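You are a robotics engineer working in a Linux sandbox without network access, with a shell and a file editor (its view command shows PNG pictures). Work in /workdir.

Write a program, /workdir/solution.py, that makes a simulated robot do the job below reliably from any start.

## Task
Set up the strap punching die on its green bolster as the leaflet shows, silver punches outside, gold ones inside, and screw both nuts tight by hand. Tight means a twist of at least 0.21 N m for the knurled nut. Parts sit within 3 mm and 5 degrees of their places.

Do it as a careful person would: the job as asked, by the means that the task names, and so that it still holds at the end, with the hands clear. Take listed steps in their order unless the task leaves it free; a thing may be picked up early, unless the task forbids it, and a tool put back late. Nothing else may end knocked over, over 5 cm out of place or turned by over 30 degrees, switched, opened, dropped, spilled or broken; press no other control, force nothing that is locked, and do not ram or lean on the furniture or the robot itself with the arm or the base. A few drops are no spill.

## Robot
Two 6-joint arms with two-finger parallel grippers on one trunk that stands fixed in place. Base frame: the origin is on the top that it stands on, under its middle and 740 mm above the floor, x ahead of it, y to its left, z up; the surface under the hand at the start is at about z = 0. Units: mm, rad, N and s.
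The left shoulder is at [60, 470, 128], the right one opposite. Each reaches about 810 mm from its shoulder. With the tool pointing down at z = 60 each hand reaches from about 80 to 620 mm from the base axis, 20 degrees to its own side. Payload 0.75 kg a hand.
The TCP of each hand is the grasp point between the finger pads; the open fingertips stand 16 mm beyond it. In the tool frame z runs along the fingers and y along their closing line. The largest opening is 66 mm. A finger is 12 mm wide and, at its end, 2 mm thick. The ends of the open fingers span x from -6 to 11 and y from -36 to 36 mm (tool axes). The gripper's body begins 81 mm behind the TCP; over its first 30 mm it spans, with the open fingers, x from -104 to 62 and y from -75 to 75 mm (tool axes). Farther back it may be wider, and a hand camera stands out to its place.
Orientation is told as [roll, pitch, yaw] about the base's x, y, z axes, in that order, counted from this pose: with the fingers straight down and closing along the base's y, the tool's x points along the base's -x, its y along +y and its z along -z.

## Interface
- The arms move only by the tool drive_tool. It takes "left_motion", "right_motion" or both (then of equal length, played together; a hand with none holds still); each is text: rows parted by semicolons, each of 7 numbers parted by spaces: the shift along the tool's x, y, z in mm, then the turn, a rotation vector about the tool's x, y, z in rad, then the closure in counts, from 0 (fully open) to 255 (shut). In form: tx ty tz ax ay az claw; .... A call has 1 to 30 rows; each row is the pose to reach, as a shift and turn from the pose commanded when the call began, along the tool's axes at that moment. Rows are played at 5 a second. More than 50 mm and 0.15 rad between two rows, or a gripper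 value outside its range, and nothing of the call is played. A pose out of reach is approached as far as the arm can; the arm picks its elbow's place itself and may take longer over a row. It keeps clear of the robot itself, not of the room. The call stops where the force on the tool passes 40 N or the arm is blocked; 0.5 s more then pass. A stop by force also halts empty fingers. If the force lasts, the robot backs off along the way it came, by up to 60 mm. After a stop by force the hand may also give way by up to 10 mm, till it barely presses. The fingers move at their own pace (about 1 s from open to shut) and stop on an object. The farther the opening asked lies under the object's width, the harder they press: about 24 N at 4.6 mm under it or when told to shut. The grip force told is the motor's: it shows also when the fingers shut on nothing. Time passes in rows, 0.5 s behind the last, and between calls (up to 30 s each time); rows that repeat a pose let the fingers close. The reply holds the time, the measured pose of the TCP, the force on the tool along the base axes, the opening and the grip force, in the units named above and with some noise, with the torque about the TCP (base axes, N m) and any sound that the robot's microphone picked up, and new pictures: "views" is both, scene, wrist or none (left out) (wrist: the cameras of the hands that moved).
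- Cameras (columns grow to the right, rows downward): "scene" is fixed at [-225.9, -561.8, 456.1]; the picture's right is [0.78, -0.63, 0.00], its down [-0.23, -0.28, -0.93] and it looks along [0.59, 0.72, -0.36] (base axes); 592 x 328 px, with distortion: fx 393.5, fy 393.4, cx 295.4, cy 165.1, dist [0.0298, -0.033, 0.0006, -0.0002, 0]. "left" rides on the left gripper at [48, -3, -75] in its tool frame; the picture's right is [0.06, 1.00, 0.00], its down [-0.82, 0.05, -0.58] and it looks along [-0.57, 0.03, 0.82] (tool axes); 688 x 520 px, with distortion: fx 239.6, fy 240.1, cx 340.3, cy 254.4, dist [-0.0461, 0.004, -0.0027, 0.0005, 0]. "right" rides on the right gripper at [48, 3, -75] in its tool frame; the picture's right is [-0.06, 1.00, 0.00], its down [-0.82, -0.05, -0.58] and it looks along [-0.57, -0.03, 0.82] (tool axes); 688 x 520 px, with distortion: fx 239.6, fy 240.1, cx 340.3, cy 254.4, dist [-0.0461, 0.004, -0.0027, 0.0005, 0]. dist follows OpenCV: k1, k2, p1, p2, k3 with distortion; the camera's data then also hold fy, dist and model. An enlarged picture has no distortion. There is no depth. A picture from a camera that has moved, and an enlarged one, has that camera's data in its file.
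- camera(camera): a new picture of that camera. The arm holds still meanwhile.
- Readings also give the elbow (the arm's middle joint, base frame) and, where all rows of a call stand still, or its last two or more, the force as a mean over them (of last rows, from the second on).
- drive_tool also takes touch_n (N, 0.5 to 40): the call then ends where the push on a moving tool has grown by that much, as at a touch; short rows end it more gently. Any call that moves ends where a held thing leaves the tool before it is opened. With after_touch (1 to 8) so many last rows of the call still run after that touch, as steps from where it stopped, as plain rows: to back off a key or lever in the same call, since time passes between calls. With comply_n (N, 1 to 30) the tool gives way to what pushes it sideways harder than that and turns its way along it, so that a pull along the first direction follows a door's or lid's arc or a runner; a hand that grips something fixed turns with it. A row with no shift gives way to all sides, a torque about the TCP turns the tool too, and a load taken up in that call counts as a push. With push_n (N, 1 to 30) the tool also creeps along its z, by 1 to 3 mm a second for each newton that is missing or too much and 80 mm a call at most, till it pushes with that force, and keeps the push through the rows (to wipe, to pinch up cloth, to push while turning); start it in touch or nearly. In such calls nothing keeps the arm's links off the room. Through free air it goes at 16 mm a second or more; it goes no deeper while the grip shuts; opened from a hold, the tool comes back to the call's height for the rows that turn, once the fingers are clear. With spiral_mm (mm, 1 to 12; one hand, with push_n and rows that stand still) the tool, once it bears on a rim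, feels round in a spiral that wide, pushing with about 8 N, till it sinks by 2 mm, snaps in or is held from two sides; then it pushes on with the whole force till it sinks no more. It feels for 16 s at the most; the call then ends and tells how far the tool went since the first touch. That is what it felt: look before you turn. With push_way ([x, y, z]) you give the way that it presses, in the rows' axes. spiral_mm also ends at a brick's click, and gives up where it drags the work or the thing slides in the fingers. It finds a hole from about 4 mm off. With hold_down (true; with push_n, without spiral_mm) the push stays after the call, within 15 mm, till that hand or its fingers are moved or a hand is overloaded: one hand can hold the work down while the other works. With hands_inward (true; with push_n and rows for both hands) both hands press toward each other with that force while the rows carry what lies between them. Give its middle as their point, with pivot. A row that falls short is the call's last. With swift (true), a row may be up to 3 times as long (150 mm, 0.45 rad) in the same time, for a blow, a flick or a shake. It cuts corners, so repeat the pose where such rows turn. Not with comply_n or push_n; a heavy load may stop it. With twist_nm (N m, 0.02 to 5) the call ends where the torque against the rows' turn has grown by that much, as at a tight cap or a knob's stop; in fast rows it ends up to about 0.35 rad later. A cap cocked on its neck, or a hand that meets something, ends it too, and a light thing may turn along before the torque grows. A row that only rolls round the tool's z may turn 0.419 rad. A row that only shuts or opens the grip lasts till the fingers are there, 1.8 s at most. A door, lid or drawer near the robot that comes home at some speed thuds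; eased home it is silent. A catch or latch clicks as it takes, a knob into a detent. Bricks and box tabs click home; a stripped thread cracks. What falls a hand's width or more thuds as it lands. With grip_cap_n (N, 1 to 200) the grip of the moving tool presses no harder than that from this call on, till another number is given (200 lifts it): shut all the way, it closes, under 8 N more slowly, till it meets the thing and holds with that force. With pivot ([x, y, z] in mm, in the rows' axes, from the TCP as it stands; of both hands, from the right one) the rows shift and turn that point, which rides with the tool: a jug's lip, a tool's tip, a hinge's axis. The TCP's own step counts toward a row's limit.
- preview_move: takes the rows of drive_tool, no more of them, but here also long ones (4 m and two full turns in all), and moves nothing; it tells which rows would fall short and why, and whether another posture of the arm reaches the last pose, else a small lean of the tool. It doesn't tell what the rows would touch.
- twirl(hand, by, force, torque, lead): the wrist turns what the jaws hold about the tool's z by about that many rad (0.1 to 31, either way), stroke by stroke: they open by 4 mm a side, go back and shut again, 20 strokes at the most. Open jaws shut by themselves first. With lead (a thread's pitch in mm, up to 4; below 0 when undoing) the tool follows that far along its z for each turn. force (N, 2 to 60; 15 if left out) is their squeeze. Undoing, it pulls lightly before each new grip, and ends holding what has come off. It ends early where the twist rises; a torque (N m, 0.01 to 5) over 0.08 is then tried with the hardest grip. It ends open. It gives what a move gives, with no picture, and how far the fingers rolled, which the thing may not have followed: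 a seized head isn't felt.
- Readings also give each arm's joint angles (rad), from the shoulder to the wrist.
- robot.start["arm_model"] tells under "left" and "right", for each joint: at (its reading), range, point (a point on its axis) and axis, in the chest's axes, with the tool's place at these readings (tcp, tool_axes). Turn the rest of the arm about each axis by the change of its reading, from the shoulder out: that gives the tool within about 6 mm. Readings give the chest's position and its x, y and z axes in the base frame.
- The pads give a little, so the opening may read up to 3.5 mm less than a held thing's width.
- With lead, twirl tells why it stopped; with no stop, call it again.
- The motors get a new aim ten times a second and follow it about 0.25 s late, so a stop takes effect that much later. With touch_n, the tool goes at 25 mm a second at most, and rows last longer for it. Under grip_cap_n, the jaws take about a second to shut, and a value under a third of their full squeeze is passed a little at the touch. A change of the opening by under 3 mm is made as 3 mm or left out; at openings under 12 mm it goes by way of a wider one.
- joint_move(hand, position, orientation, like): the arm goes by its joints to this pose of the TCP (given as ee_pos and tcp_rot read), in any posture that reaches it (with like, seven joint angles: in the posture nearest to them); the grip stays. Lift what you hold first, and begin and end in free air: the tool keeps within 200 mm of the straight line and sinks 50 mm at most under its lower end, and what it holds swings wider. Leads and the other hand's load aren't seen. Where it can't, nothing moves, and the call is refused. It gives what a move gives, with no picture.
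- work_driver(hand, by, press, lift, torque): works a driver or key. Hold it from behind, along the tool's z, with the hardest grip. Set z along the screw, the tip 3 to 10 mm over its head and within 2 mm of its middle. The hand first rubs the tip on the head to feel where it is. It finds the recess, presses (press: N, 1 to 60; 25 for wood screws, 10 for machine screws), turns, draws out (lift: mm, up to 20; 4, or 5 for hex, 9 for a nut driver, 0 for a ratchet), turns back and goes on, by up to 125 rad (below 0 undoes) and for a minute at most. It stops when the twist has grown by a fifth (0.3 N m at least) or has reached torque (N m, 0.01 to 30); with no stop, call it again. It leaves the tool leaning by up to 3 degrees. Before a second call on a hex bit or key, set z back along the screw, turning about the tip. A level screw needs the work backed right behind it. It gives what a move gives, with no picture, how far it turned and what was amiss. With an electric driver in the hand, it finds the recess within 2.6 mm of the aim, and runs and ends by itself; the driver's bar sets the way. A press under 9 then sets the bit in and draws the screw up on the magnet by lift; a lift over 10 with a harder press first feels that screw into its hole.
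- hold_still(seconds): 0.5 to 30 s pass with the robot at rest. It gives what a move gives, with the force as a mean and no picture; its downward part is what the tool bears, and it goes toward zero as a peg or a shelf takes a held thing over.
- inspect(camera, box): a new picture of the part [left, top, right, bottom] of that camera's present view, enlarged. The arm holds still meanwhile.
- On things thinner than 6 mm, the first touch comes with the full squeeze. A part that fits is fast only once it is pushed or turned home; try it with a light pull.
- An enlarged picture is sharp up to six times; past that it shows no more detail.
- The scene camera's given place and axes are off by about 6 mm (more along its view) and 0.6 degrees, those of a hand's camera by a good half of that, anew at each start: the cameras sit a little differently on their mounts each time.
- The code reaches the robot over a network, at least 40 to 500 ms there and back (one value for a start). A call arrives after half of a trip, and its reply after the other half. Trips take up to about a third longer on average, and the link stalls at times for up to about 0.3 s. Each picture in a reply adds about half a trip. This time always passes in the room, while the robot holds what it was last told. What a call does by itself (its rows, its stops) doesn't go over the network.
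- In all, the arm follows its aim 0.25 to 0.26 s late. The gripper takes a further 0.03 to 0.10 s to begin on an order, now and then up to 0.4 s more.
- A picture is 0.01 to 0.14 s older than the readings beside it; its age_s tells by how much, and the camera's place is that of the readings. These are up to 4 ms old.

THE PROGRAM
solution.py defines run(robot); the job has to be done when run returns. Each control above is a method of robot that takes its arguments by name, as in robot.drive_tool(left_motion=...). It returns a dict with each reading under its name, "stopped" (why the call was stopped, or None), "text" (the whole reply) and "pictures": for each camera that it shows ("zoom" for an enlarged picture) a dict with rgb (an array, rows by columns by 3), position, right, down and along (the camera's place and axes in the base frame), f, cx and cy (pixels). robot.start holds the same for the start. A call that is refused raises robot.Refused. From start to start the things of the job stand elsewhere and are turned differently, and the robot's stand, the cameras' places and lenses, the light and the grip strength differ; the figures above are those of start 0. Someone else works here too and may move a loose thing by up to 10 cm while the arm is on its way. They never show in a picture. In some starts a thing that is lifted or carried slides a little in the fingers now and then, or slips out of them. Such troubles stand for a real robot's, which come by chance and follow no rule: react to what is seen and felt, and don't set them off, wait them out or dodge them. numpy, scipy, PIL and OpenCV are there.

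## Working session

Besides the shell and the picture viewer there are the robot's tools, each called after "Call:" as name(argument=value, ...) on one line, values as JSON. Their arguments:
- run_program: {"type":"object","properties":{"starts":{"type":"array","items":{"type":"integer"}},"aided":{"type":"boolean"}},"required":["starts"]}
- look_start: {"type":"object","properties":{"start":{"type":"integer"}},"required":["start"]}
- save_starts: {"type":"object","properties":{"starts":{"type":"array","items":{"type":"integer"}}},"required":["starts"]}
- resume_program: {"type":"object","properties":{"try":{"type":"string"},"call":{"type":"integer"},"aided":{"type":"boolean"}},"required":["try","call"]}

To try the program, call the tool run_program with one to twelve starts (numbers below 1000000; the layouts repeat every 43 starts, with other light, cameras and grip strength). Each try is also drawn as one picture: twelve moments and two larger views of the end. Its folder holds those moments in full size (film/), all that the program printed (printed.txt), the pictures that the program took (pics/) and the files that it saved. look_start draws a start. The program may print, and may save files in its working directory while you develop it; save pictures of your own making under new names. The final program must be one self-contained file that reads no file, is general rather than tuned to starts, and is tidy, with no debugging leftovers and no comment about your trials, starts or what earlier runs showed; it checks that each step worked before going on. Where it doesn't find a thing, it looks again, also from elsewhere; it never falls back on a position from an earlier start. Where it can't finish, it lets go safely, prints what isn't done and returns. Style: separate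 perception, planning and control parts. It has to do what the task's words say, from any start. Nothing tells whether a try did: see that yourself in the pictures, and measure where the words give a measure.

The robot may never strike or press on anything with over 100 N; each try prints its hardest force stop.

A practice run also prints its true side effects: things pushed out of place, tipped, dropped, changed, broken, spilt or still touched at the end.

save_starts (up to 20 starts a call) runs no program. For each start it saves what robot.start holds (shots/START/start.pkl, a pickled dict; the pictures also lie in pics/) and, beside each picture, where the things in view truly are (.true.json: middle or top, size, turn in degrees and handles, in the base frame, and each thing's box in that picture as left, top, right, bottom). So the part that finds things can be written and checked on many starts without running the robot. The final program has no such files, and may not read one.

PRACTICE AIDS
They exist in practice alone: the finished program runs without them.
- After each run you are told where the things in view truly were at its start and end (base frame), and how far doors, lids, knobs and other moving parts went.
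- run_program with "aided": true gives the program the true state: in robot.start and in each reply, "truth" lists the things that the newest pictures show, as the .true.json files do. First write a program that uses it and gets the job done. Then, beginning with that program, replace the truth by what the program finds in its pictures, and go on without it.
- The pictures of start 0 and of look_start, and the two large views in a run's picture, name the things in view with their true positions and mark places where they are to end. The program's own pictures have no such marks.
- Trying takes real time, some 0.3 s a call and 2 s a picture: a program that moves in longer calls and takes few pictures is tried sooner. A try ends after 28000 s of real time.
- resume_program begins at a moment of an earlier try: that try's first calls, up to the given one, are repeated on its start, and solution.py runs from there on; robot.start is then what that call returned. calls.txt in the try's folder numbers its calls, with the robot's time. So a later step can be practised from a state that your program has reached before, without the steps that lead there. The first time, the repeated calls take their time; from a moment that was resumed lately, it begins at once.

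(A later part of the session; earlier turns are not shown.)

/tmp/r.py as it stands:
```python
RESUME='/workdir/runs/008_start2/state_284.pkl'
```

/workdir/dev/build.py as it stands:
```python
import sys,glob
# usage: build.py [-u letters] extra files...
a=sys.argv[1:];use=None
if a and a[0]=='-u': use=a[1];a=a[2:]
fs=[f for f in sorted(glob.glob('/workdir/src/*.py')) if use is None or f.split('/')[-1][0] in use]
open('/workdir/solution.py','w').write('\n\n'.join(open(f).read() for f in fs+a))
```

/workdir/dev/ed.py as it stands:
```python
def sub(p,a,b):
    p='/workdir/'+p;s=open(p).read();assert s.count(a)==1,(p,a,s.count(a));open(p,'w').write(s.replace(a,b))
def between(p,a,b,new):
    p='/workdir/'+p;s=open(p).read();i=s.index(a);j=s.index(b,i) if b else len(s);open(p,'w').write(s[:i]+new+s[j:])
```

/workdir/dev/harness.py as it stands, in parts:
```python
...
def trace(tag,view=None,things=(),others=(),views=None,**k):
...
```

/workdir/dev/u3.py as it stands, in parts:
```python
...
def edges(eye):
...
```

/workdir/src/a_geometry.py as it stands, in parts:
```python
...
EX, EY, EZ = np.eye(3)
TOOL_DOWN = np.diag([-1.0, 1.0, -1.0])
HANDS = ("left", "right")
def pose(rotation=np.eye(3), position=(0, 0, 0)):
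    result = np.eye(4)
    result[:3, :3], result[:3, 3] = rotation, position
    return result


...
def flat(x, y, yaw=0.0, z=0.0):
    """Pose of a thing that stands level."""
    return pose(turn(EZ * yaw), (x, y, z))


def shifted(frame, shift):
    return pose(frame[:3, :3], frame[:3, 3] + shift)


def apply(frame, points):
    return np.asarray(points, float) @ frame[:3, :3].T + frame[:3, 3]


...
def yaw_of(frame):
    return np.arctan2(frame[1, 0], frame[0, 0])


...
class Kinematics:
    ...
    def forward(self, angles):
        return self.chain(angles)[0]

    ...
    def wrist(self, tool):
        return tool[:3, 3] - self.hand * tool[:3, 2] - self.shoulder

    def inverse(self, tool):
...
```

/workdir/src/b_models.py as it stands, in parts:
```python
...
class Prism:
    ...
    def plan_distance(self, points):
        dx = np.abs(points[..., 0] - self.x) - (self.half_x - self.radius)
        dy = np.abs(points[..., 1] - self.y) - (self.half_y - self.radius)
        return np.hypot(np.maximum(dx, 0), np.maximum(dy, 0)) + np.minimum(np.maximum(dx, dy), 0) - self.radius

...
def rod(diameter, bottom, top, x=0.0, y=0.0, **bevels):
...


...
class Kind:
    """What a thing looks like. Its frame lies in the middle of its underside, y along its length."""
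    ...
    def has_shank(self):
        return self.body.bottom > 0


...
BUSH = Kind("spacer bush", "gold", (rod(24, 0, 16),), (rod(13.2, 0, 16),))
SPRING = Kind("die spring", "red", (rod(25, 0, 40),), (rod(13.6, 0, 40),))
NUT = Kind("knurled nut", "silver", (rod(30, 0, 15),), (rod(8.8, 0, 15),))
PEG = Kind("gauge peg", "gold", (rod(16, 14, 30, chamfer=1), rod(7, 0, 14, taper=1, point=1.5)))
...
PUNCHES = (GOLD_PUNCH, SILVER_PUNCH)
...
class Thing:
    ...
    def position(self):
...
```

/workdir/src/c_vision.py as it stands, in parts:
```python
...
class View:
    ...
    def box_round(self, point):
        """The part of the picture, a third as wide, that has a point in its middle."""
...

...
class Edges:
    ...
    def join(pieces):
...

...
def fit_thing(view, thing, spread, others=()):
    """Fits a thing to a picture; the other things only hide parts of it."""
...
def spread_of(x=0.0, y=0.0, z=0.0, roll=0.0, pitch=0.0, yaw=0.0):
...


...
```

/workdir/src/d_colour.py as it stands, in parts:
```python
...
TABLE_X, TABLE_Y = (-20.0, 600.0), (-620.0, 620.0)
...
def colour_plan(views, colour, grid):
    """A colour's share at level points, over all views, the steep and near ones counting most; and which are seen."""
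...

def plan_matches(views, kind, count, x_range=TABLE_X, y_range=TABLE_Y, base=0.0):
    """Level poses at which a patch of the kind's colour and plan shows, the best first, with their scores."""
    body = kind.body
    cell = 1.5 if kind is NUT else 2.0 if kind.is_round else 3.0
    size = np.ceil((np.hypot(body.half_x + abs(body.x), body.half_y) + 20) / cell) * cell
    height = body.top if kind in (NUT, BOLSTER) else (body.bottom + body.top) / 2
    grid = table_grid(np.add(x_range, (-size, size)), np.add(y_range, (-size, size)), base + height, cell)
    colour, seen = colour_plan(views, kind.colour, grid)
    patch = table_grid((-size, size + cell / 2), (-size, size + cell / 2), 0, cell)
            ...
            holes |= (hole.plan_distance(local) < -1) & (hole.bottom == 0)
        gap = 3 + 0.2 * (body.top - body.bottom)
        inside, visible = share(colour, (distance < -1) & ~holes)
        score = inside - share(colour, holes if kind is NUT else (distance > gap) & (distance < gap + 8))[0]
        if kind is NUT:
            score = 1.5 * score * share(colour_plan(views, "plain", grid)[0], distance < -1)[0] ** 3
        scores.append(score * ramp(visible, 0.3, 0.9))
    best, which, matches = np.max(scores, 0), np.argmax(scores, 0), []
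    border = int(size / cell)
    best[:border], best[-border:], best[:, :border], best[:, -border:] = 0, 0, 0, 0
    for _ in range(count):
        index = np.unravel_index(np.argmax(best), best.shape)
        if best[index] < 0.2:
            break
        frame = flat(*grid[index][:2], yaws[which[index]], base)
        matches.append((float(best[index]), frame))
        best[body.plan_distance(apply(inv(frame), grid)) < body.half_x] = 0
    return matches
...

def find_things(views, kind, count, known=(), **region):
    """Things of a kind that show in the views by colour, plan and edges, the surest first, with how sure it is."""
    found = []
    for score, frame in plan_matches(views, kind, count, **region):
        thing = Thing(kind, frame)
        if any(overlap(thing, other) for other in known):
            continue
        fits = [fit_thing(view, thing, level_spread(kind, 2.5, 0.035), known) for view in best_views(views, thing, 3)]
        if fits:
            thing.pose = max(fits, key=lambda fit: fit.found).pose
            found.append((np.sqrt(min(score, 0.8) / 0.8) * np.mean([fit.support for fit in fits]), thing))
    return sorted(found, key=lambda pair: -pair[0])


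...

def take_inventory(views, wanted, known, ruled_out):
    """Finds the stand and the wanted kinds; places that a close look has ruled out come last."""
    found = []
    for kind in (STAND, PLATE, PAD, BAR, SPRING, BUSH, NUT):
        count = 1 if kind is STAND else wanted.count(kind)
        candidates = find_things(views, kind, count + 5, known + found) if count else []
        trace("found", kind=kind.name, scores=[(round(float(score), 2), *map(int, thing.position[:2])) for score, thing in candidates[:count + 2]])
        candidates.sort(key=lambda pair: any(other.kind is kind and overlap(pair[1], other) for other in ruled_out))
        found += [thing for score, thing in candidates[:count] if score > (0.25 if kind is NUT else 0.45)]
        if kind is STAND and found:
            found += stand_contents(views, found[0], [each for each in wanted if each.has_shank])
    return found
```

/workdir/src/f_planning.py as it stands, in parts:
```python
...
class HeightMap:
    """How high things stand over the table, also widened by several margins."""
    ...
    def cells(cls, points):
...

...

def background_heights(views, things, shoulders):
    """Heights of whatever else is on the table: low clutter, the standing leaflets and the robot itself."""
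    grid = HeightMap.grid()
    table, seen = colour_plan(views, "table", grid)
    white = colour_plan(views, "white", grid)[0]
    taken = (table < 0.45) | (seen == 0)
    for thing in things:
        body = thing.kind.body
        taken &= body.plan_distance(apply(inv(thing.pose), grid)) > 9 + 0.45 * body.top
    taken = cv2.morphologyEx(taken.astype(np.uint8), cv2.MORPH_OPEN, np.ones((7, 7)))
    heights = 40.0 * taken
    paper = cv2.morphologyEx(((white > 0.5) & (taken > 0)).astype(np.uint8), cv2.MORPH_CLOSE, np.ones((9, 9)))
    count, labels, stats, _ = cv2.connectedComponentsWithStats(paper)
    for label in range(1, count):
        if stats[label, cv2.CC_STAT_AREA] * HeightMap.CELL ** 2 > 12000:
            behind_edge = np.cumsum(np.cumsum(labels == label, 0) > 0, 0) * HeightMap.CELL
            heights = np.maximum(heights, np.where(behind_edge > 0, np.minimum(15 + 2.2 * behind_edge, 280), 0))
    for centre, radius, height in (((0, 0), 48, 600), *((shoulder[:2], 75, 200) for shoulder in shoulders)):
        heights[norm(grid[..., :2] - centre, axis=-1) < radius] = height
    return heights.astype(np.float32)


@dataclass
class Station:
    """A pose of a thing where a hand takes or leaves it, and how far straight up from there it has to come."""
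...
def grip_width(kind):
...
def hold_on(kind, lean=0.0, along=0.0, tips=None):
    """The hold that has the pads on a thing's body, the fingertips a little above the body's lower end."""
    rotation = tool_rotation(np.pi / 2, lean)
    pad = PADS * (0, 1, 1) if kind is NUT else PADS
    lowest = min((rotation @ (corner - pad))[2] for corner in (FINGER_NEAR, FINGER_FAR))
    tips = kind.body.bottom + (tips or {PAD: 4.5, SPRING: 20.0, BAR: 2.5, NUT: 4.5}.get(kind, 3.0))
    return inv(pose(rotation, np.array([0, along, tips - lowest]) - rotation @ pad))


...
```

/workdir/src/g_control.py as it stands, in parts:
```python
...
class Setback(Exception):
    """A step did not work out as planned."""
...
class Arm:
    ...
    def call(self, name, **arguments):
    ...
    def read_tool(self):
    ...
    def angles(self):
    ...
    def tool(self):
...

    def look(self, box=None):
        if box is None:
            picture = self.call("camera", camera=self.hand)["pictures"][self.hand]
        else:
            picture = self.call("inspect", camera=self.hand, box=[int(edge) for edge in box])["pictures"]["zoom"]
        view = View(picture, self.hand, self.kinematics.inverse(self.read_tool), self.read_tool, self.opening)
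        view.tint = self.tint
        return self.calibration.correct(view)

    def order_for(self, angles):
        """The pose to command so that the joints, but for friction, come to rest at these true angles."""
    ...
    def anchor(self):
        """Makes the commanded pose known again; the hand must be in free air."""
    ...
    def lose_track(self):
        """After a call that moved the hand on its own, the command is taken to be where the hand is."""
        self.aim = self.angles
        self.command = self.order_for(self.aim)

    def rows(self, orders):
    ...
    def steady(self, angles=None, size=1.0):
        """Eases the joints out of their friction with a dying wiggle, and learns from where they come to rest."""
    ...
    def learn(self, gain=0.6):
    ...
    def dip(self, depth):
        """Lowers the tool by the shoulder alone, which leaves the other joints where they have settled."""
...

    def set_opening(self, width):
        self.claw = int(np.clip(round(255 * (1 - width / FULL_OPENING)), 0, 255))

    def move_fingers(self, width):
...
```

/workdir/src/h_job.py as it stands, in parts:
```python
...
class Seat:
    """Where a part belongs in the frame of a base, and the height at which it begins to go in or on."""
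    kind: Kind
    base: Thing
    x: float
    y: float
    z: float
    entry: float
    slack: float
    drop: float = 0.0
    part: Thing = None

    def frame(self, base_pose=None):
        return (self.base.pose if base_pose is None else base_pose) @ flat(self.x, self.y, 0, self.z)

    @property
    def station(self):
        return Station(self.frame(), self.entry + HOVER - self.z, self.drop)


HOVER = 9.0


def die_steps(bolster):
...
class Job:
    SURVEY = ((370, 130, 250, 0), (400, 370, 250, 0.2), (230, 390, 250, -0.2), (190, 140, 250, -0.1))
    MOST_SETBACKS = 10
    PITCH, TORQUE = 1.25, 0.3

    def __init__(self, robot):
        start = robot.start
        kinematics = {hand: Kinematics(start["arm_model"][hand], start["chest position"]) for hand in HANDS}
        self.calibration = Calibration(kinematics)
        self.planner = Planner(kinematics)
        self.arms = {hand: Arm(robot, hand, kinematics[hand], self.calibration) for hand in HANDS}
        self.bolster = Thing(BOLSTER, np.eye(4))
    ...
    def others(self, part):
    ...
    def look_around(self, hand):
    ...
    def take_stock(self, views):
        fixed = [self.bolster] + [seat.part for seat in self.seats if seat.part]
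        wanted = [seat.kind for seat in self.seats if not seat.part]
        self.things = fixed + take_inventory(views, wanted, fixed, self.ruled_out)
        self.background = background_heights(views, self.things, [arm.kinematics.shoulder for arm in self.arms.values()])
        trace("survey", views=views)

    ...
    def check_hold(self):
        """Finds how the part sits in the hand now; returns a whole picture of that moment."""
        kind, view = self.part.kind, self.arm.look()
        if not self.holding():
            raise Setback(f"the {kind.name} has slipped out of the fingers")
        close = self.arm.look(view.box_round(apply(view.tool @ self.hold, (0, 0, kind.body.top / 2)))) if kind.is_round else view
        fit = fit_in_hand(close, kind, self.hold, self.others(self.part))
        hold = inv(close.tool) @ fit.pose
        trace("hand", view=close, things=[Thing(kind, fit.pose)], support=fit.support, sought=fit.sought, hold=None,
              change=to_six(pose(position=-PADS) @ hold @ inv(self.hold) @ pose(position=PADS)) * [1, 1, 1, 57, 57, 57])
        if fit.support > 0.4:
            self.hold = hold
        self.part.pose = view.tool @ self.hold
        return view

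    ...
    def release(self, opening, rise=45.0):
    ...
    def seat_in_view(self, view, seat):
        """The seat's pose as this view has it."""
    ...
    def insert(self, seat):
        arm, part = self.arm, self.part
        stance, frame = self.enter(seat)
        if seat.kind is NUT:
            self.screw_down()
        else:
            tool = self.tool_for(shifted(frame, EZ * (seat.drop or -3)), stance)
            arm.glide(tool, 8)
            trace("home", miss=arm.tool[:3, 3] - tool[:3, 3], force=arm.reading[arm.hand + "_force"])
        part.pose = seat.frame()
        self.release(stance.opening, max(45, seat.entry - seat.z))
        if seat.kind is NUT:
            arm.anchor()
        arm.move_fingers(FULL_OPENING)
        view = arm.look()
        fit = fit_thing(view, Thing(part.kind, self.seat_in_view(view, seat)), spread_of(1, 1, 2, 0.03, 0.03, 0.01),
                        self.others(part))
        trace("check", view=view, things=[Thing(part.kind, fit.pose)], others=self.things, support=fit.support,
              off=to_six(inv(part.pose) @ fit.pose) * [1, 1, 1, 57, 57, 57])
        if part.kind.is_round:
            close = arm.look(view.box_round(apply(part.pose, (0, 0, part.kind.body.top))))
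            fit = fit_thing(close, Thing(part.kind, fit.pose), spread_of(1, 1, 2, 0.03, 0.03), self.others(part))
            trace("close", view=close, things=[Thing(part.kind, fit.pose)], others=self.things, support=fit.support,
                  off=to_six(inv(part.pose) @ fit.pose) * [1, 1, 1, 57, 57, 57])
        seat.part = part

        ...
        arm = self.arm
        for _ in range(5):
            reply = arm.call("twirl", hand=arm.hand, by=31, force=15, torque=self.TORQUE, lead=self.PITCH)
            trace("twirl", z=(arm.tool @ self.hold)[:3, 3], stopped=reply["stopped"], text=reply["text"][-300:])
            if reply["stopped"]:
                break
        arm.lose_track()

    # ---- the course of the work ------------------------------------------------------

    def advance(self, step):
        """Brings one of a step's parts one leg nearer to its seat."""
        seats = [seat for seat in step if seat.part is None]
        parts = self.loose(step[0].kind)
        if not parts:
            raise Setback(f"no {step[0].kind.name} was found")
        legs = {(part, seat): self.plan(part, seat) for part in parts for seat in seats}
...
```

View /tmp/m.png

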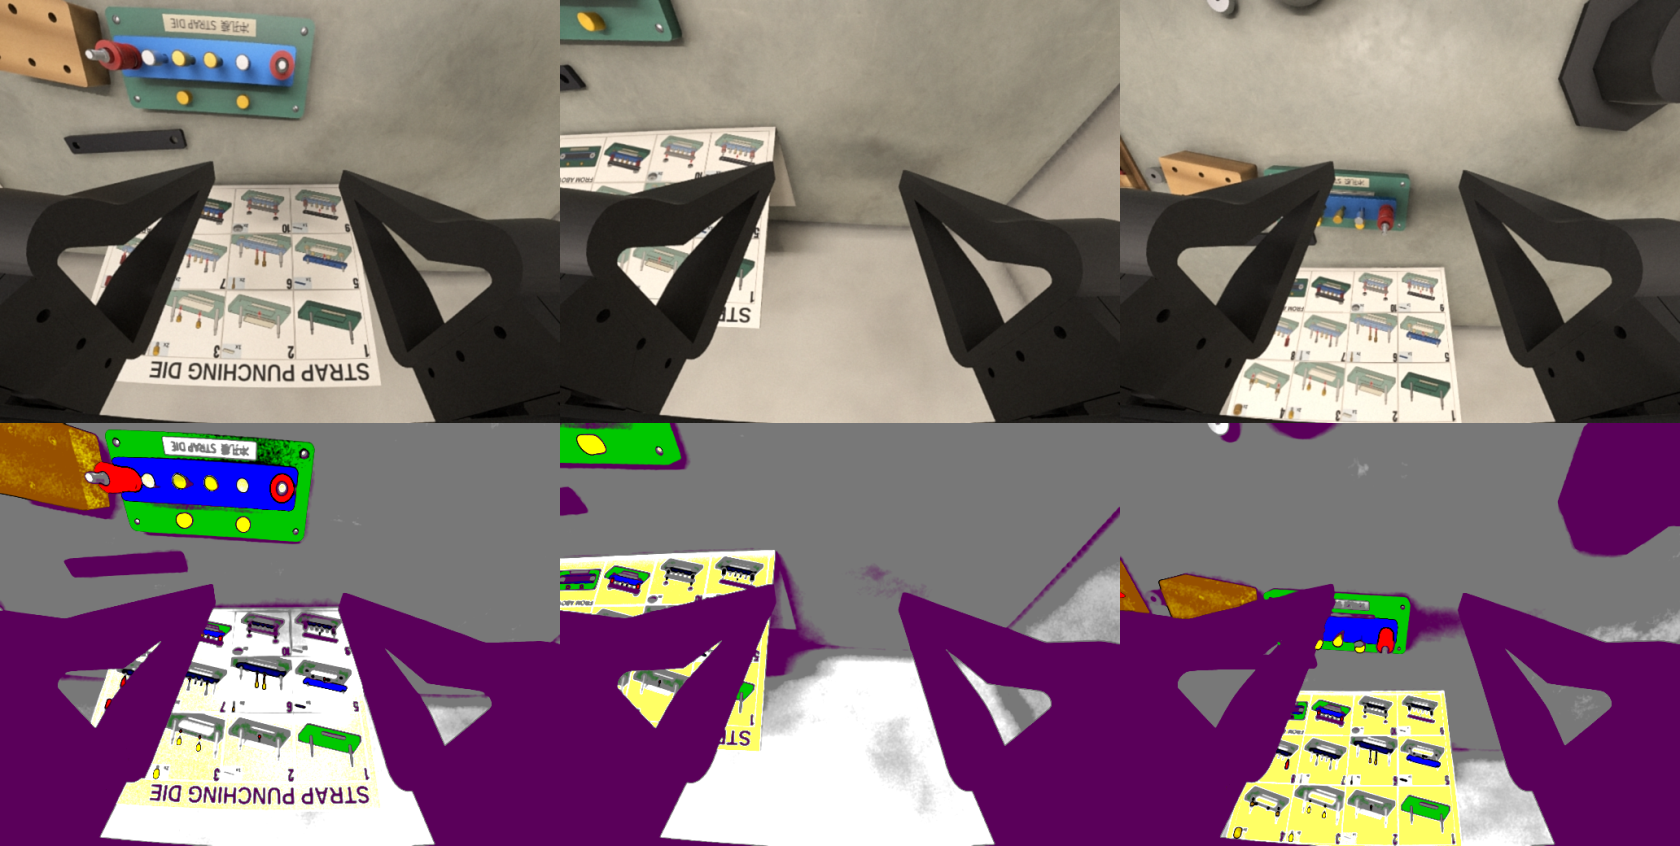

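```bash
cd /workdir; python3 - <<'E'
exec(open('dev/ed.py').read())
p='src/f_planning.py'
between(p,'def background_heights','@dataclass\nclass Station','''def fixture_heights(views, shoulders):
    """Heights of the robot itself and of the leaflets, which rise like roofs from their front edges."""
    grid = HeightMap.grid()
    paper = ((colour_plan(views, "white", grid)[0] > 0.45) & (grid[..., 0] > 420)).astype(np.uint8)
    paper = cv2.morphologyEx(paper, cv2.MORPH_CLOSE, np.ones((25, 25)))
    paper = cv2.dilate(cv2.morphologyEx(paper, cv2.MORPH_OPEN, np.ones((25, 85))), np.ones((3, 15)))
    behind_edge = np.cumsum(np.cumsum(paper, 0) > 0, 0) * HeightMap.CELL
    heights = np.minimum(2.4 * behind_edge, 280)
    for centre, radius, height in (*((shoulder[:2], 100, 25) for shoulder in shoulders),
                                   *((shoulder[:2], 75, 200) for shoulder in shoulders), ((0, 0), 48, 600)):
        heights[norm(grid[..., :2] - centre, axis=-1) < radius] = height
    return heights.astype(np.float32)


def clutter_heights(views, things):
    """A cautious height for whatever is neither bare table nor one of the things."""
    grid = HeightMap.grid()
    table, seen = colour_plan(views, "table", grid)
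    taken = (table < 0.45) | (seen == 0)
    for thing in things:
        body = thing.kind.body
        taken &= body.plan_distance(apply(inv(thing.pose), grid)) > 9 + 0.45 * body.top
    return 40 * cv2.morphologyEx(taken.astype(np.float32), cv2.MORPH_OPEN, np.ones((7, 7)))


''')
p='src/d_colour.py'
sub(p,'def take_inventory(views, wanted, known, ruled_out):','def take_inventory(views, wanted, known, ruled_out, is_free):')
sub(p,"candidates = find_things(views, kind, count + 5, known + found) if count else []","candidates = find_things(views, kind, count + 5, known + found, is_free) if count else []")
sub(p,"def find_things(views, kind, count, known=(), **region):","def find_things(views, kind, count, known, is_free):")
sub(p,"plan_matches(views, kind, count, **region):\n        thing","plan_matches(views, kind, count, is_free=is_free):\n        thing")
sub(p,"y_range=TABLE_Y, base=0.0):","y_range=TABLE_Y, base=0.0, is_free=None):")
sub(p,"    border = int(size / cell)\n","    if is_free:\n        best *= is_free(grid)\n    border = int(size / cell)\n")
p='src/h_job.py'
sub(p,'''        self.things = fixed + take_inventory(views, wanted, fixed, self.ruled_out)
        self.background = background_heights(views, self.things, [arm.kinematics.shoulder for arm in self.arms.values()])
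''','''        fixtures = fixture_heights(views, [arm.kinematics.shoulder for arm in self.arms.values()])
        self.things = fixed + take_inventory(views, wanted, fixed, self.ruled_out,
                                             lambda points: fixtures[HeightMap.cells(points)] < 20)
        self.background = np.maximum(fixtures, clutter_heights(views, self.things))
''')
sub(p,"SURVEY = ((370, 130, 250, 0), (400, 370, 250, 0.2), (230, 390, 250, -0.2), (190, 140, 250, -0.1))",
"SURVEY = ((230, 390, 250, -0.2), (400, 370, 250, 0.2), (350, 150, 250, 0.45), (370, 130, 250, 0),\n              (220, 130, 250, -0.05), (160, 170, 240, -0.4))")
p='src/g_control.py'
sub(p,'''    def set_opening(''','''    def roll_to(self, angle, step=0.4, **options):
        """Turns the wrist's last joint alone; tells why it was stopped, if it was."""
        change = angle - self.aim[5]
        shares = np.linspace(0, 1, int(abs(change) / step) + 2)[1:][:30]
        rows = ";".join(f"0 0 0 0 0 {change * share:.4f} {self.claw}" for share in shares)
        reply = self.call("drive_tool", **{f"{self.hand}_motion": rows}, views="none", **options)
        self.command = self.command @ flat(0, 0, change * shares[-1])
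        self.aim = self.aim + np.eye(6)[5] * change * shares[-1]
        if reply["stopped"]:
            self.lose_track()
        return reply["stopped"]

    def set_opening(''')
E
cat > dev/e5.py <<'E'
def screw_down(self):
    arm=self.arm;part=self.part;seat=self.steps[-1][1];h=arm.hand
    def st(tag,s=None): trace(tag,stopped=s,roll=arm.angles[5],at=(arm.tool)[:3,3],tilt=arm.tool[:2,2]*57,F=arm.reading[h+'_force'],T=arm.reading[h+'_wrist_torque'],w=arm.opening)
    def nut():
        v=arm.look();c=arm.look(v.box_round(apply(part.pose,(0,0,10))))
        f=fit_thing(c,part,spread_of(1,1,1.2,.01,.01),self.others(part));part.pose=f.pose
        trace('nut',view=c,things=[part],support=f.support,at=f.pose[:3,3]);return f.pose[2,3]
    st('start');st('back',arm.roll_to(-2.8));st('fwd',arm.roll_to(2.8,twist_nm=.3))
    for i in range(14):
        arm.move_fingers(40);st('open');arm.roll_to(-2.8);z=nut()
        if i==0:
            p=arm.call('camera',camera='scene')['pictures']['scene'];d=part.position-p['position'];u=np.array([d@p['right'],d@p['down']])/(d@p['along'])*p['f']+(p['cx'],p['cy'])
            cv2.imwrite('side.png',arm.call('inspect',camera='scene',box=[int(x) for x in np.r_[u-(45,30),u+(45,20)]])['pictures']['zoom']['rgb'][...,::-1])
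        goal=arm.kinematics.inverse(flat(*seat.frame()[:2,3],0,z)@flat(0,0,yaw_of(arm.tool@TOOL_DOWN)-np.pi/2)@inv(hold_on(NUT)))
        miss=arm.kinematics.forward(goal)[:3,3]-arm.tool[:3,3];trace('miss',miss=miss,dq=(goal-arm.angles)*1000)
        if norm(miss)>1.5: arm.steady(goal);arm.learn(.4);st('centred')
        arm.move_fingers(0);st('shut')
        s=None
        while not s and arm.aim[5]<2.79: s=arm.roll_to(2.8,.4 if z>102 else .1,twist_nm=.3);st('fwd',s)
        if s:
            for k in range(3): s=arm.roll_to(min(arm.aim[5]+.6,3),.04,twist_nm=.3);st('again',s)
            break
    arm.move_fingers(40);nut()
    self.release(40,45);arm.anchor()
    self.take_stock([v for hand in HANDS[::-1] for v in self.look_around(hand)])
    raise KeyError
Job.screw_down=screw_down
RESUME='/workdir/runs/010_start2/state_465.pkl'
E
python3 dev/build.py dev/harness.py dev/e5.py; python3 -c "import solution"
```

```text
(no output)
```

Call:
resume_program(try="010_start2", call=465)

```text
start 2: the program ran to its end; ended at 1084 s after 34 calls; force stops 0; side effects: none; picture: runs/011_start2/film.png
truly, at the start (base frame, mm): cutting pad middle [119.0, 119.0, 6.0], turned 106.0 degrees; guide plate middle [432.0, 261.0, 6.0], turned 97.0 degrees; striker bar middle [437.0, -124.0, 5.0], turned -82.0 degrees; wide hole punch middle [329.0, -141.0, 34.0], turned -98.0 degrees; fine hole punch middle [323.0, -184.0, 34.0], turned -98.0 degrees; fine hole punch middle [280.0, -134.0, 34.0], turned -98.0 degrees; wide hole punch middle [267.0, -221.0, 34.0], turned -98.0 degrees; gauge peg middle [274.0, -177.0, 45.0], turned -98.0 degrees; spacer bush middle [207.0, 38.0, 8.0], turned -163.0 degrees; die spring middle [239.0, 83.0, 20.0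], turned 87.0 degrees; gauge peg middle [317.0, -228.0, 45.0], turned -98.0 degrees; spacer bush middle [400.0, 412.0, 8.0], turned -150.0 degrees; die spring middle [433.0, 32.0, 20.0], turned -59.0 degrees; knurled nut middle [47.0, -96.0, 8.0], turned -19.0 degrees; knurled nut middle [294.0, -307.0, 8.0], turned 28.0 degrees; punch stand middle [298.0, -181.0, 22.0], turned -98.0 degrees
truly, at the end (base frame, mm): cutting pad middle [315.0, 40.0, 24.0], turned 90.0 degrees; guide plate middle [315.0, 40.0, 44.0], turned 90.0 degrees; striker bar middle [431.0, -128.0, 5.0], turned -84.0 degrees; wide hole punch middle [314.0, 88.0, 59.0], turned -57.0 degrees; fine hole punch middle [314.0, 23.0, 59.0], turned -85.0 degrees; fine hole punch middle [314.0, 55.0, 59.0], turned -49.0 degrees; wide hole punch middle [315.0, -8.0, 59.0], turned -73.0 degrees; gauge peg middle [357.0, 80.0, 23.0], turned 172.0 degrees; spacer bush middle [315.0, -48.0, 30.0], turned -146.0 degrees; die spring middle [315.0, 128.0, 70.0], turned 27.0 degrees; gauge peg middle [357.0, 0.0, 23.0], turned 142.0 degrees; spacer bush middle [315.0, 128.0, 30.0], turned 146.0 degrees; die spring middle [314.0, -48.0, 70.0], turned -99.0 degrees; knurled nut middle [47.0, -96.0, 8.0], turned -19.0 degrees; knurled nut middle [315.0, -48.0, 115.0], turned -165.0 degrees; punch stand middle [298.0, -181.0, 22.0], turned -98.0 degrees
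"solution.py", line 1640, in insert
    self.screw_down()
    ~~~~~~~~~~~~~~~^^
  File "solution.py", line 1809, in screw_down
    goal=arm.kinematics.inverse(flat(*seat.frame()[:2,3],0,z)@flat(0,0,yaw_of(arm.tool@TOOL_DOWN)-np.pi/2)@inv(hold_on(NUT)))
                                                                              ~~~~~~~~^~~~~~~~~~
ValueError: matmul: Input operand 1 has a mismatch in its core dimension 0, with gufunc signature (n?,k),(k,m?)->(n?,m?) (size 3 is different from 4)

real 120 s
```

```bash
cd /workdir/runs/011_start2; grep -vE ' (seat|hand|line|pick) ' trace.txt | cut -c1-200; grep -A14 -E "^== 4(8[7-9]|9[0-3]) " replies.txt | grep -E "==|stop|allow" | cut -c1-250; grep -n -A3 -iE "sound|thud|click" replies.txt | head
```

```text
1 c465 t0 plan kind=knurled nut y=-88.00 cost=0.55 to=[315.69 -46.78 100.  ] drag=False how=('right', 0)
4 c472 t1040 down miss=[-1.31  0.04 -2.35]
6 c474 t1043 grip opening=29.00 miss=[-1.19  0.11 -2.75]
19 c491 t1070 dip depth=4.93 force=[-5.8, -10.4, -3.4]
20 c491 t1070 start stopped=None roll=-0.02 at=[315.73 -45.31 128.07] tilt=[-0.21 -0.59] F=[-5.8, -10.4, -3.4] T=[0.23, -0.07, -0.01] w=29.00
21 c492 t1073 back stopped=None roll=-2.79 at=[315.54 -45.39 126.19] tilt=[-0.48 -0.87] F=[1.5, 2.8, 2.0] T=[-0.27, 0.1, -0.03] w=29.00
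22 c493 t1077 fwd stopped=None roll=2.79 at=[316.04 -45.59 125.87] tilt=[-0.48 -0.97] F=[-3.7, -4.8, -1.9] T=[0.26, -0.12, 0.04] w=29.00
23 c494 t1079 open stopped=None roll=2.80 at=[315.55 -45.27 125.94] tilt=[-0.69 -0.82] F=[-2.6, -5.6, -1.4] T=[0.1, -0.19, 0.03] w=40.00
24 c497 t1082 nut support=0.84 at=[315.1  -45.44 108.45]
== 487 camera {'camera': 'right'}
== 488 inspect {'camera': 'right', 'box': [226, 140, 455, 313]}
== 489 drive_tool {'right_motion': '..', 'views': 'none'}
== 490 camera {'camera': 'right'}
== 491 inspect {'camera': 'right', 'box': [225, 140, 455, 313]}
== 492 drive_tool {'right_motion': '..', 'views': 'none'}
== 493 drive_tool {'right_motion': '..', 'views': 'none', 'twist_nm': 0.3}
```

View /workdir/runs/011_start2/side.png

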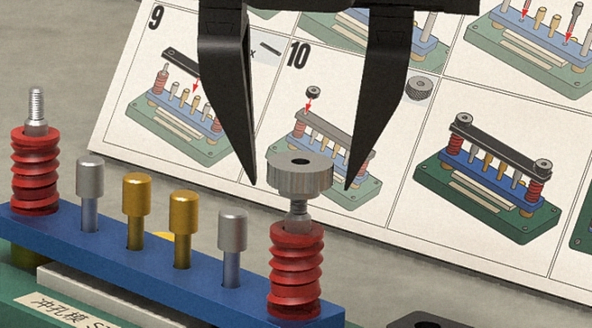

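```bash
cd /workdir; python3 - <<'E'
exec(open('dev/ed.py').read())
sub('src/b_models.py','''NUT = Kind("knurled nut", "silver", (rod(30, 0, 15),), (rod(8.8, 0, 15),))''','''NUT = Kind("knurled nut", "silver", (rod(29.6, 3, 15), rod(15, 0, 3)), (rod(8.8, 0, 15),))''')
sub('src/b_models.py','return self.body.bottom > 0','return self.body.bottom > 10')
sub('src/f_planning.py','NUT: 4.5','NUT: 2.0')
sub('dev/e5.py',"yaw_of(arm.tool@TOOL_DOWN)","yaw_of(arm.tool[:3,:3]@TOOL_DOWN)")
sub('dev/e5.py',"state_465","state_440")
E
python3 dev/build.py dev/harness.py dev/e5.py; python3 -c "import solution"
```

```text
(no output)
```

Call:
resume_program(try="010_start2", call=440)

```text
start 2: the program ran to its end; ended at 1246 s after 143 calls; force stops 0; side effects: none; picture: runs/012_start2/film.png
truly, at the start (base frame, mm): cutting pad middle [119.0, 119.0, 6.0], turned 106.0 degrees; guide plate middle [432.0, 261.0, 6.0], turned 97.0 degrees; striker bar middle [437.0, -124.0, 5.0], turned -82.0 degrees; wide hole punch middle [329.0, -141.0, 34.0], turned -98.0 degrees; fine hole punch middle [323.0, -184.0, 34.0], turned -98.0 degrees; fine hole punch middle [280.0, -134.0, 34.0], turned -98.0 degrees; wide hole punch middle [267.0, -221.0, 34.0], turned -98.0 degrees; gauge peg middle [274.0, -177.0, 45.0], turned -98.0 degrees; spacer bush middle [207.0, 38.0, 8.0], turned -163.0 degrees; die spring middle [239.0, 83.0, 20.0], turned 87.0 degrees; gauge peg middle [317.0, -228.0, 45.0], turned -98.0 degrees; spacer bush middle [400.0, 412.0, 8.0], turned -150.0 degrees; die spring middle [433.0, 32.0, 20.0], turned -59.0 degrees; knurled nut middle [47.0, -96.0, 8.0], turned -19.0 degrees; knurled nut middle [294.0, -307.0, 8.0], turned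 28.0 degrees; punch stand middle [298.0, -181.0, 22.0], turned -98.0 degrees
truly, at the end (base frame, mm): cutting pad middle [315.0, 40.0, 24.0], turned 90.0 degrees; guide plate middle [315.0, 39.0, 44.0], turned 90.0 degrees; striker bar middle [315.0, 39.0, 95.0], turned -90.0 degrees; wide hole punch middle [314.0, 88.0, 59.0], turned -59.0 degrees; fine hole punch middle [314.0, 23.0, 59.0], turned -85.0 degrees; fine hole punch middle [314.0, 55.0, 59.0], turned -49.0 degrees; wide hole punch middle [315.0, -8.0, 59.0], turned -72.0 degrees; spacer bush middle [315.0, -48.0, 30.0], turned -146.0 degrees; die spring middle [315.0, 128.0, 70.0], turned 27.0 degrees; gauge peg middle [357.0, 0.0, 23.0], turned 142.0 degrees; die spring middle [315.0, -49.0, 70.0], turned -98.0 degrees; knurled nut middle [47.0, -96.0, 8.0], turned -19.0 degrees; knurled nut middle [315.0, -48.0, 107.0], turned 180.0 degrees; slotted loop middle [260.0, -430.0, 24.0], turned 1.0 degrees; slotted loop middle [260.0, -490.0, 24.0], turned 0.0 degrees; slotted loop middle [260.0, -370.0, 24.0], turned -1.0 degrees
ost recent call last):
  File "solution.py", line 1788, in run
    if RESUME: restore(robot,RESUME).assemble()
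               ~~~~~~~~~~~~~~~~~~~~~~~~~~~~~~^^
  File "solution.py", line 1729, in assemble
    self.advance(step)
    ~~~~~~~~~~~~^^^^^^
  File "solution.py", line 1692, in advance
    self.insert(seat)
    ~~~~~~~~~~~^^^^^^
  File "solution.py", line 1640, in insert
    self.screw_down()
    ~~~~~~~~~~~~~~~^^
  File "solution.py", line 1821, in screw_down
    raise KeyError
KeyError

real 525 s
```

```bash
cd /workdir/runs/012_start2; grep -vE ' (seat|hand|line|pick|slot|open|shut|centred) ' trace.txt | sed -n '8,$p' | cut -d' ' -f2- | sed 's/stopped=None //; s/; the commanded pose is now the measured one//' | cut -c1-230; grep -h -iE "sound|thud|click|crack" replies.txt | sort | uniq -c
```

```text
c469 t1023 plan kind=knurled nut y=-88.00 cost=0.55 to=[315.69 -46.78 100.  ] drag=False how=('right', 0)
c477 t1045 down miss=[ 0.19  0.15 -0.02]
c479 t1047 grip opening=29.00 miss=[ 0.58  0.37 -0.78]
c496 t1074 dip depth=0.93 force=[-3.8, -6.9, 2.1]
c496 t1074 start roll=-0.01 at=[315.62 -45.54 134.46] tilt=[-0.79 -2.01] F=[-3.8, -6.9, 2.1] T=[0.23, -0.1, -0.01] w=29.00
c497 t1078 back roll=-2.79 at=[315.52 -45.24 132.35] tilt=[-0.95 -2.36] F=[-1.7, -1.6, 1.1] T=[0.0, 0.01, 0.01] w=29.00
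c498 t1081 fwd roll=2.79 at=[316.43 -45.63 129.97] tilt=[-1.07 -2.43] F=[3.6, 6.1, 2.1] T=[-0.22, 0.23, -0.03] w=29.00
c502 t1087 nut support=0.31 at=[315.55 -45.11 111.9 ]
c504 t1087 miss miss=[-0.34 -1.15  3.72] dq=[ -2.58  43.89  60.24   4.9  -63.4   -2.43]
c507 t1098 fwd roll=2.79 at=[315.62 -46.12 134.21] tilt=[0.23 0.33] F=[0.9, 1.1, 0.0] T=[0.2, -0.25, 0.02] w=28.10
c511 t1103 nut support=0.64 at=[315.47 -45.32 108.05]
c511 t1103 miss miss=[ 0.28 -0.08 -6.17] dq=[ -0.22  -5.42  11.69  -0.86 -13.72  -0.14]
c514 t1113 fwd roll=2.79 at=[315.41 -46.64 130.7 ] tilt=[0.21 0.22] F=[-0.8, -1.4, 0.9] T=[0.13, -0.13, 0.03] w=29.00
c518 t1118 nut support=0.53 at=[314.73 -45.58 105.76]
c518 t1118 miss miss=[ 0.48  0.24 -4.06] dq=[-0.27 -6.15  3.42 -0.76 -6.22 -0.19]
c521 t1129 fwd roll=2.79 at=[315.64 -45.94 127.32] tilt=[0.07 0.13] F=[1.1, 0.8, -0.2] T=[-0.11, 0.0, 0.0] w=28.40
c525 t1134 nut support=0.72 at=[314.32 -46.26 103.22]
c525 t1134 miss miss=[ 0.16 -0.44 -3.19] dq=[-0.92 -1.06  8.97  0.45 -9.11 -0.97]
c528 t1144 fwd roll=2.79 at=[315.43 -45.99 124.37] tilt=[0.29 0.07] F=[1.5, 0.7, -0.6] T=[0.23, -0.22, 0.07] w=28.40
c532 t1149 nut support=0.69 at=[314.56 -46.01 103.25]
c532 t1149 miss miss=[ 0.66 -0.42 -0.26] dq=[-1.81 -0.85 -0.54  0.56  0.73 -1.88]
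c534 t1156 fwd roll=2.79 at=[315.43 -46.36 124.42] tilt=[0.08 0.09] F=[-0.1, -0.8, 0.0] T=[0.12, -0.21, 0.05] w=29.00
c538 t1161 nut support=0.64 at=[314.42 -46.02 102.08]
c538 t1161 miss miss=[-0.04 -0.22 -1.42] dq=[-0.65 -1.89  1.64  1.25 -0.93 -0.81]
c540 t1167 fwd roll=2.79 at=[315.76 -45.66 124.56] tilt=[0.13 0.36] F=[0.0, -0.8, -1.7] T=[0.0, -0.06, 0.0] w=28.10
c544 t1172 nut support=0.65 at=[314.09 -46.64  99.84]
c544 t1172 miss miss=[ 0.57  0.56 -3.58] dq=[ -0.17  -3.25   6.62  -0.61 -11.86  -0.09]
c547 t1186 fwd roll=0.20 at=[316.18 -45.68 121.56] tilt=[0.19 0.43] F=[-0.9, -0.9, -0.4] T=[0.37, -0.01, 0.03] w=28.40
c548 t1189 fwd stopped=stopped in row 13 (right hand): the torque grew by the amount asked roll=1.32 at=[314.65 -45.58 121.34] tilt=[0.07 0.15] F=[-4.0, -7.4, -0.1] T=[0.33, -0.08, -0.02] w=28.40
c549 t1191 again stopped=stopped in row 4 (right hand): the torque grew by the amount asked roll=1.34 at=[313.64 -45.18 121.34] tilt=[0.02 0.09] F=[-3.0, -5.6, 0.0] T=[0.41, -0.07, 0.0] w=28.40
c550 t1196 again stopped=stopped in row 13 (right hand): the torque grew by the amount asked roll=1.72 at=[308.57 -40.42 121.2 ] tilt=[0.06 0.49] F=[2.6, 7.4, 5.9] T=[0.08, -0.23, 0.08] w=26.10
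c551 t1198 again stopped=stopped in row 4 (right hand): the torque grew by the amount asked roll=1.75 at=[308.37 -40.03 121.3 ] tilt=[0.15 0.57] F=[-4.3, -8.1, -0.4] T=[0.48, -0.1, 0.13] w=25.80
c554 t1199 nut support=0.57 at=[315.06 -45.89 101.15]
c583 t1246 found kind=punch stand scores=[(1.0, 299, -179), (0.29, 272, -428), (0.23, 548, -608)]
c583 t1246 found kind=guide plate scores=[]
c583 t1246 found kind=cutting pad scores=[]
c583 t1246 found kind=striker bar scores=[]
c583 t1246 found kind=die spring scores=[]
c583 t1246 found kind=spacer bush scores=[]
c583 t1246 found kind=knurled nut scores=[(0.87, 48, -94), (0.26, 284, -517), (0.25, 54, -359), (0.23, 25, 362)]
c583 t1246 survey 
```

```bash
cd /workdir; python3 - <<'E'
exec(open('dev/ed.py').read())
p='src/g_control.py'
sub(p,'''    def look(self''','''    @property
    def twist(self):
        """The torque that the hand exerts about its own axis, clockwise as seen from the wrist."""
        return -float(self.read_tool[:3, 2] @ self.reading[f"{self.hand}_wrist_torque"])

    def look(self''')
sub(p,'''        shares = np.linspace(0, 1, int(abs(change) / step) + 2)[1:][:30]
        rows = ";".join(f"0 0 0 0 0 {change * share:.4f} {self.claw}" for share in shares)
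        reply = self.call("drive_tool", **{f"{self.hand}_motion": rows}, views="none", **options)
        self.command = self.command @ flat(0, 0, change * shares[-1])
        self.aim = self.aim + np.eye(6)[5] * change * shares[-1]
''','''        steps = np.linspace(0, change, min(int(abs(change) / step) + 2, 31))[1:]
        rows = ";".join(f"0 0 0 0 0 {each:.4f} {self.claw}" for each in steps)
        reply = self.call("drive_tool", **{f"{self.hand}_motion": rows}, views="none", **options)
        self.command = self.command @ flat(0, 0, change)
        self.aim = np.r_[self.aim[:5], angle]
''')
sub(p,'''        """After a call that moved the hand on its own, the command is taken to be where the hand is."""
        self.aim = self.angles
        self.command = self.order_for(self.aim)
''','''        """After a stop the robot takes the measured pose for the commanded one."""
        self.aim, self.command = self.angles, self.read_tool
''')
p='src/h_job.py'
sub(p,"if kind.is_round else view\n","if kind in ENLARGED else view\n")
sub(p,"HOVER = 9.0\n","HOVER = 9.0\nENLARGED = (PEG, *PUNCHES, BUSH, SPRING)\n")
sub(p,"        if part.kind.is_round:\n            close","        if part.kind in ENLARGED:\n            close")
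sub(p,"            self.screw_down()\n","            self.screw_down(seat)\n")
sub(p,"PITCH, TORQUE = 1.25, 0.3","STROKE, PITCH, TWIST = 2.8, 1.25, 0.33")
between(p,'    def screw_down','    # ---- the course','''    def regrip_nut(self, seat):
        """Opens, turns back, centres the hand on the nut and grips it again; gives the nut's height over its seat."""
        arm, nut = self.arm, self.part
        arm.move_fingers(grip_width(NUT) + 12)
        arm.roll_to(-self.STROKE)
        view = arm.look()
        frame = self.seat_in_view(view, seat)
        guess = Thing(NUT, shifted(frame, EZ * (nut.position[2] - frame[2, 3] - 1)))
        fit = fit_thing(view, guess, spread_of(0.4, 0.4, 2, 0.01, 0.01), self.others(nut))
        trace("nut", view=view, things=[Thing(NUT, fit.pose)], support=fit.support, at=fit.pose[:3, 3] - frame[:3, 3])
        if fit.support < 0.45:
            self.part = None
            raise Setback("the knurled nut has not stayed on its stud")
        nut.pose, self.hold = fit.pose, hold_on(NUT)
        spin = yaw_of(arm.kinematics.forward(arm.aim) @ self.hold)
        goal = flat(*nut.position[:2], spin, nut.position[2]) @ inv(self.hold)
        for _ in range(3):
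            miss = (goal - arm.tool)[:3, 3]
            trace("miss", miss=miss)
            if norm(miss * (1, 1, 0.6)) < 1.3:
                break
            arm.steady(arm.kinematics.inverse(goal))
            arm.learn(0.4)
        arm.move_fingers(0)
        return nut.position[2] - frame[2, 3]

    def tighten(self):
        """Turns on in small steps until the wrist holds the full twist; gives the twist."""
        for _ in range(14):
            self.arm.roll_to(self.arm.aim[5] + 0.015)
            trace("twist", twist=self.arm.twist, lag=(self.arm.aim[5] - self.arm.angles[5]) * 1000, roll=self.arm.angles[5] * 1000, at=self.arm.tool[:3, 3], w=self.arm.opening)
            if self.arm.twist >= self.TWIST:
                break
        return self.arm.twist

    def screw_down(self, seat):
        """Runs the nut down stroke by stroke, the first one backward to square it on the thread."""
        arm, gap = self.arm, seat.entry - seat.z
        arm.roll_to(-self.STROKE)
        for _ in range(18):
            stopped = arm.roll_to(self.STROKE, 0.4 if gap > 2.5 else 0.19, twist_nm=0.2)
            trace("stroke", stopped=stopped, roll=arm.angles[5], at=arm.tool[:3, 3], twist=arm.twist)
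            gap = self.regrip_nut(seat)
            if stopped and gap < 2 and self.tighten() >= self.TWIST:
                return
            if not stopped:
                arm.dip(self.PITCH)
        raise Setback("the knurled nut would not come tight")

''')
E
echo "RESUME='/workdir/runs/012_start2/state_469.pkl'" > /tmp/r.py; python3 dev/build.py dev/harness.py /tmp/r.py; python3 -c "import solution"
cat > /tmp/fixstate.py <<'E'
import pickle,numpy as np
exec(open('/workdir/dev/dv.py').read())
st=pickle.load(open('runs/012_start2/state_469.pkl','rb'));d=pickle.load(open(glob.glob('runs/012_start2/dbg_*_survey.pkl')[0],'rb'))
good=[p for n,p in d['all'] if n=='knurled nut'][0]
st['things']=[(n,good if n=='knurled nut' and p[0,3]>500 else p) for n,p in st['things']];st['bg']=d['bg']
print([(n,p[:3,3]) for n,p in st['things'] if n=='knurled nut'])
pickle.dump(st,open('runs/012_start2/state_469.pkl','wb'))
E
python3 /tmp/fixstate.py
```

```text
[('knurled nut', array([ 294.39, -305.46,    0.  ])), ('knurled nut', array([ 48.78, -94.29,   0.  ]))]
```

Call:
resume_program(try="012_start2", call=469)

```text
start 2: the program ran to its end; ended at 1453 s after 201 calls; force stops 0; side effects: none; picture: runs/013_start2/film.png
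truly, at the start (base frame, mm): cutting pad middle [119.0, 119.0, 6.0], turned 106.0 degrees; guide plate middle [432.0, 261.0, 6.0], turned 97.0 degrees; striker bar middle [437.0, -124.0, 5.0], turned -82.0 degrees; wide hole punch middle [329.0, -141.0, 34.0], turned -98.0 degrees; fine hole punch middle [323.0, -184.0, 34.0], turned -98.0 degrees; fine hole punch middle [280.0, -134.0, 34.0], turned -98.0 degrees; wide hole punch middle [267.0, -221.0, 34.0], turned -98.0 degrees; gauge peg middle [274.0, -177.0, 45.0], turned -98.0 degrees; spacer bush middle [207.0, 38.0, 8.0], turned -163.0 degrees; die spring middle [239.0, 83.0, 20.0], turned 87.0 degrees; gauge peg middle [317.0, -228.0, 45.0], turned -98.0 degrees; spacer bush middle [400.0, 412.0, 8.0], turned -150.0 degrees; die spring middle [433.0, 32.0, 20.0], turned -59.0 degrees; knurled nut middle [47.0, -96.0, 8.0], turned -19.0 degrees; knurled nut middle [294.0, -307.0, 8.0], turned 28.0 degrees; punch stand middle [298.0, -181.0, 22.0], turned -98.0 degrees
truly, at the end (base frame, mm): cutting pad middle [315.0, 40.0, 24.0], turned 90.0 degrees; guide plate middle [315.0, 39.0, 44.0], turned 90.0 degrees; striker bar middle [315.0, 39.0, 95.0], turned -90.0 degrees; wide hole punch middle [314.0, 88.0, 59.0], turned -59.0 degrees; fine hole punch middle [314.0, 23.0, 59.0], turned -85.0 degrees; fine hole punch middle [314.0, 55.0, 59.0], turned -49.0 degrees; wide hole punch middle [315.0, -8.0, 59.0], turned -72.0 degrees; spacer bush middle [315.0, -48.0, 30.0], turned -146.0 degrees; die spring middle [315.0, 128.0, 70.0], turned 27.0 degrees; die spring middle [315.0, -49.0, 70.0], turned -98.0 degrees; knurled nut middle [314.0, 118.0, 116.0], turned 24.0 degrees; knurled nut middle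 [315.0, -48.0, 107.0], turned -159.0 degrees
Setback: the knurled nut is not where it was
Setback: the knurled nut has not stayed on its stud
Setback: no knurled nut was found
), (x, y * side, z))) for x, y, z, lean in self.SURVEY]
            ~~~~~~~~~~~~~~^^^^^^^^^^^^^^^^^^^^^^^^^^^^^^^^^^^^^^^^^^^^^^^^^^^^^^
  File "solution.py", line 1433, in look_from
    self.use(hand).travel(tool, self.heights())
    ~~~~~~~~~~~~~~~~~~~~~^^^^^^^^^^^^^^^^^^^^^^
  File "solution.py", line 1287, in travel
    for a, b in ((start, ends[0]), (ends[1], goal)))
                         ^^^^
UnboundLocalError: cannot access local variable 'ends' where it is not associated with a value

real 732 s
```

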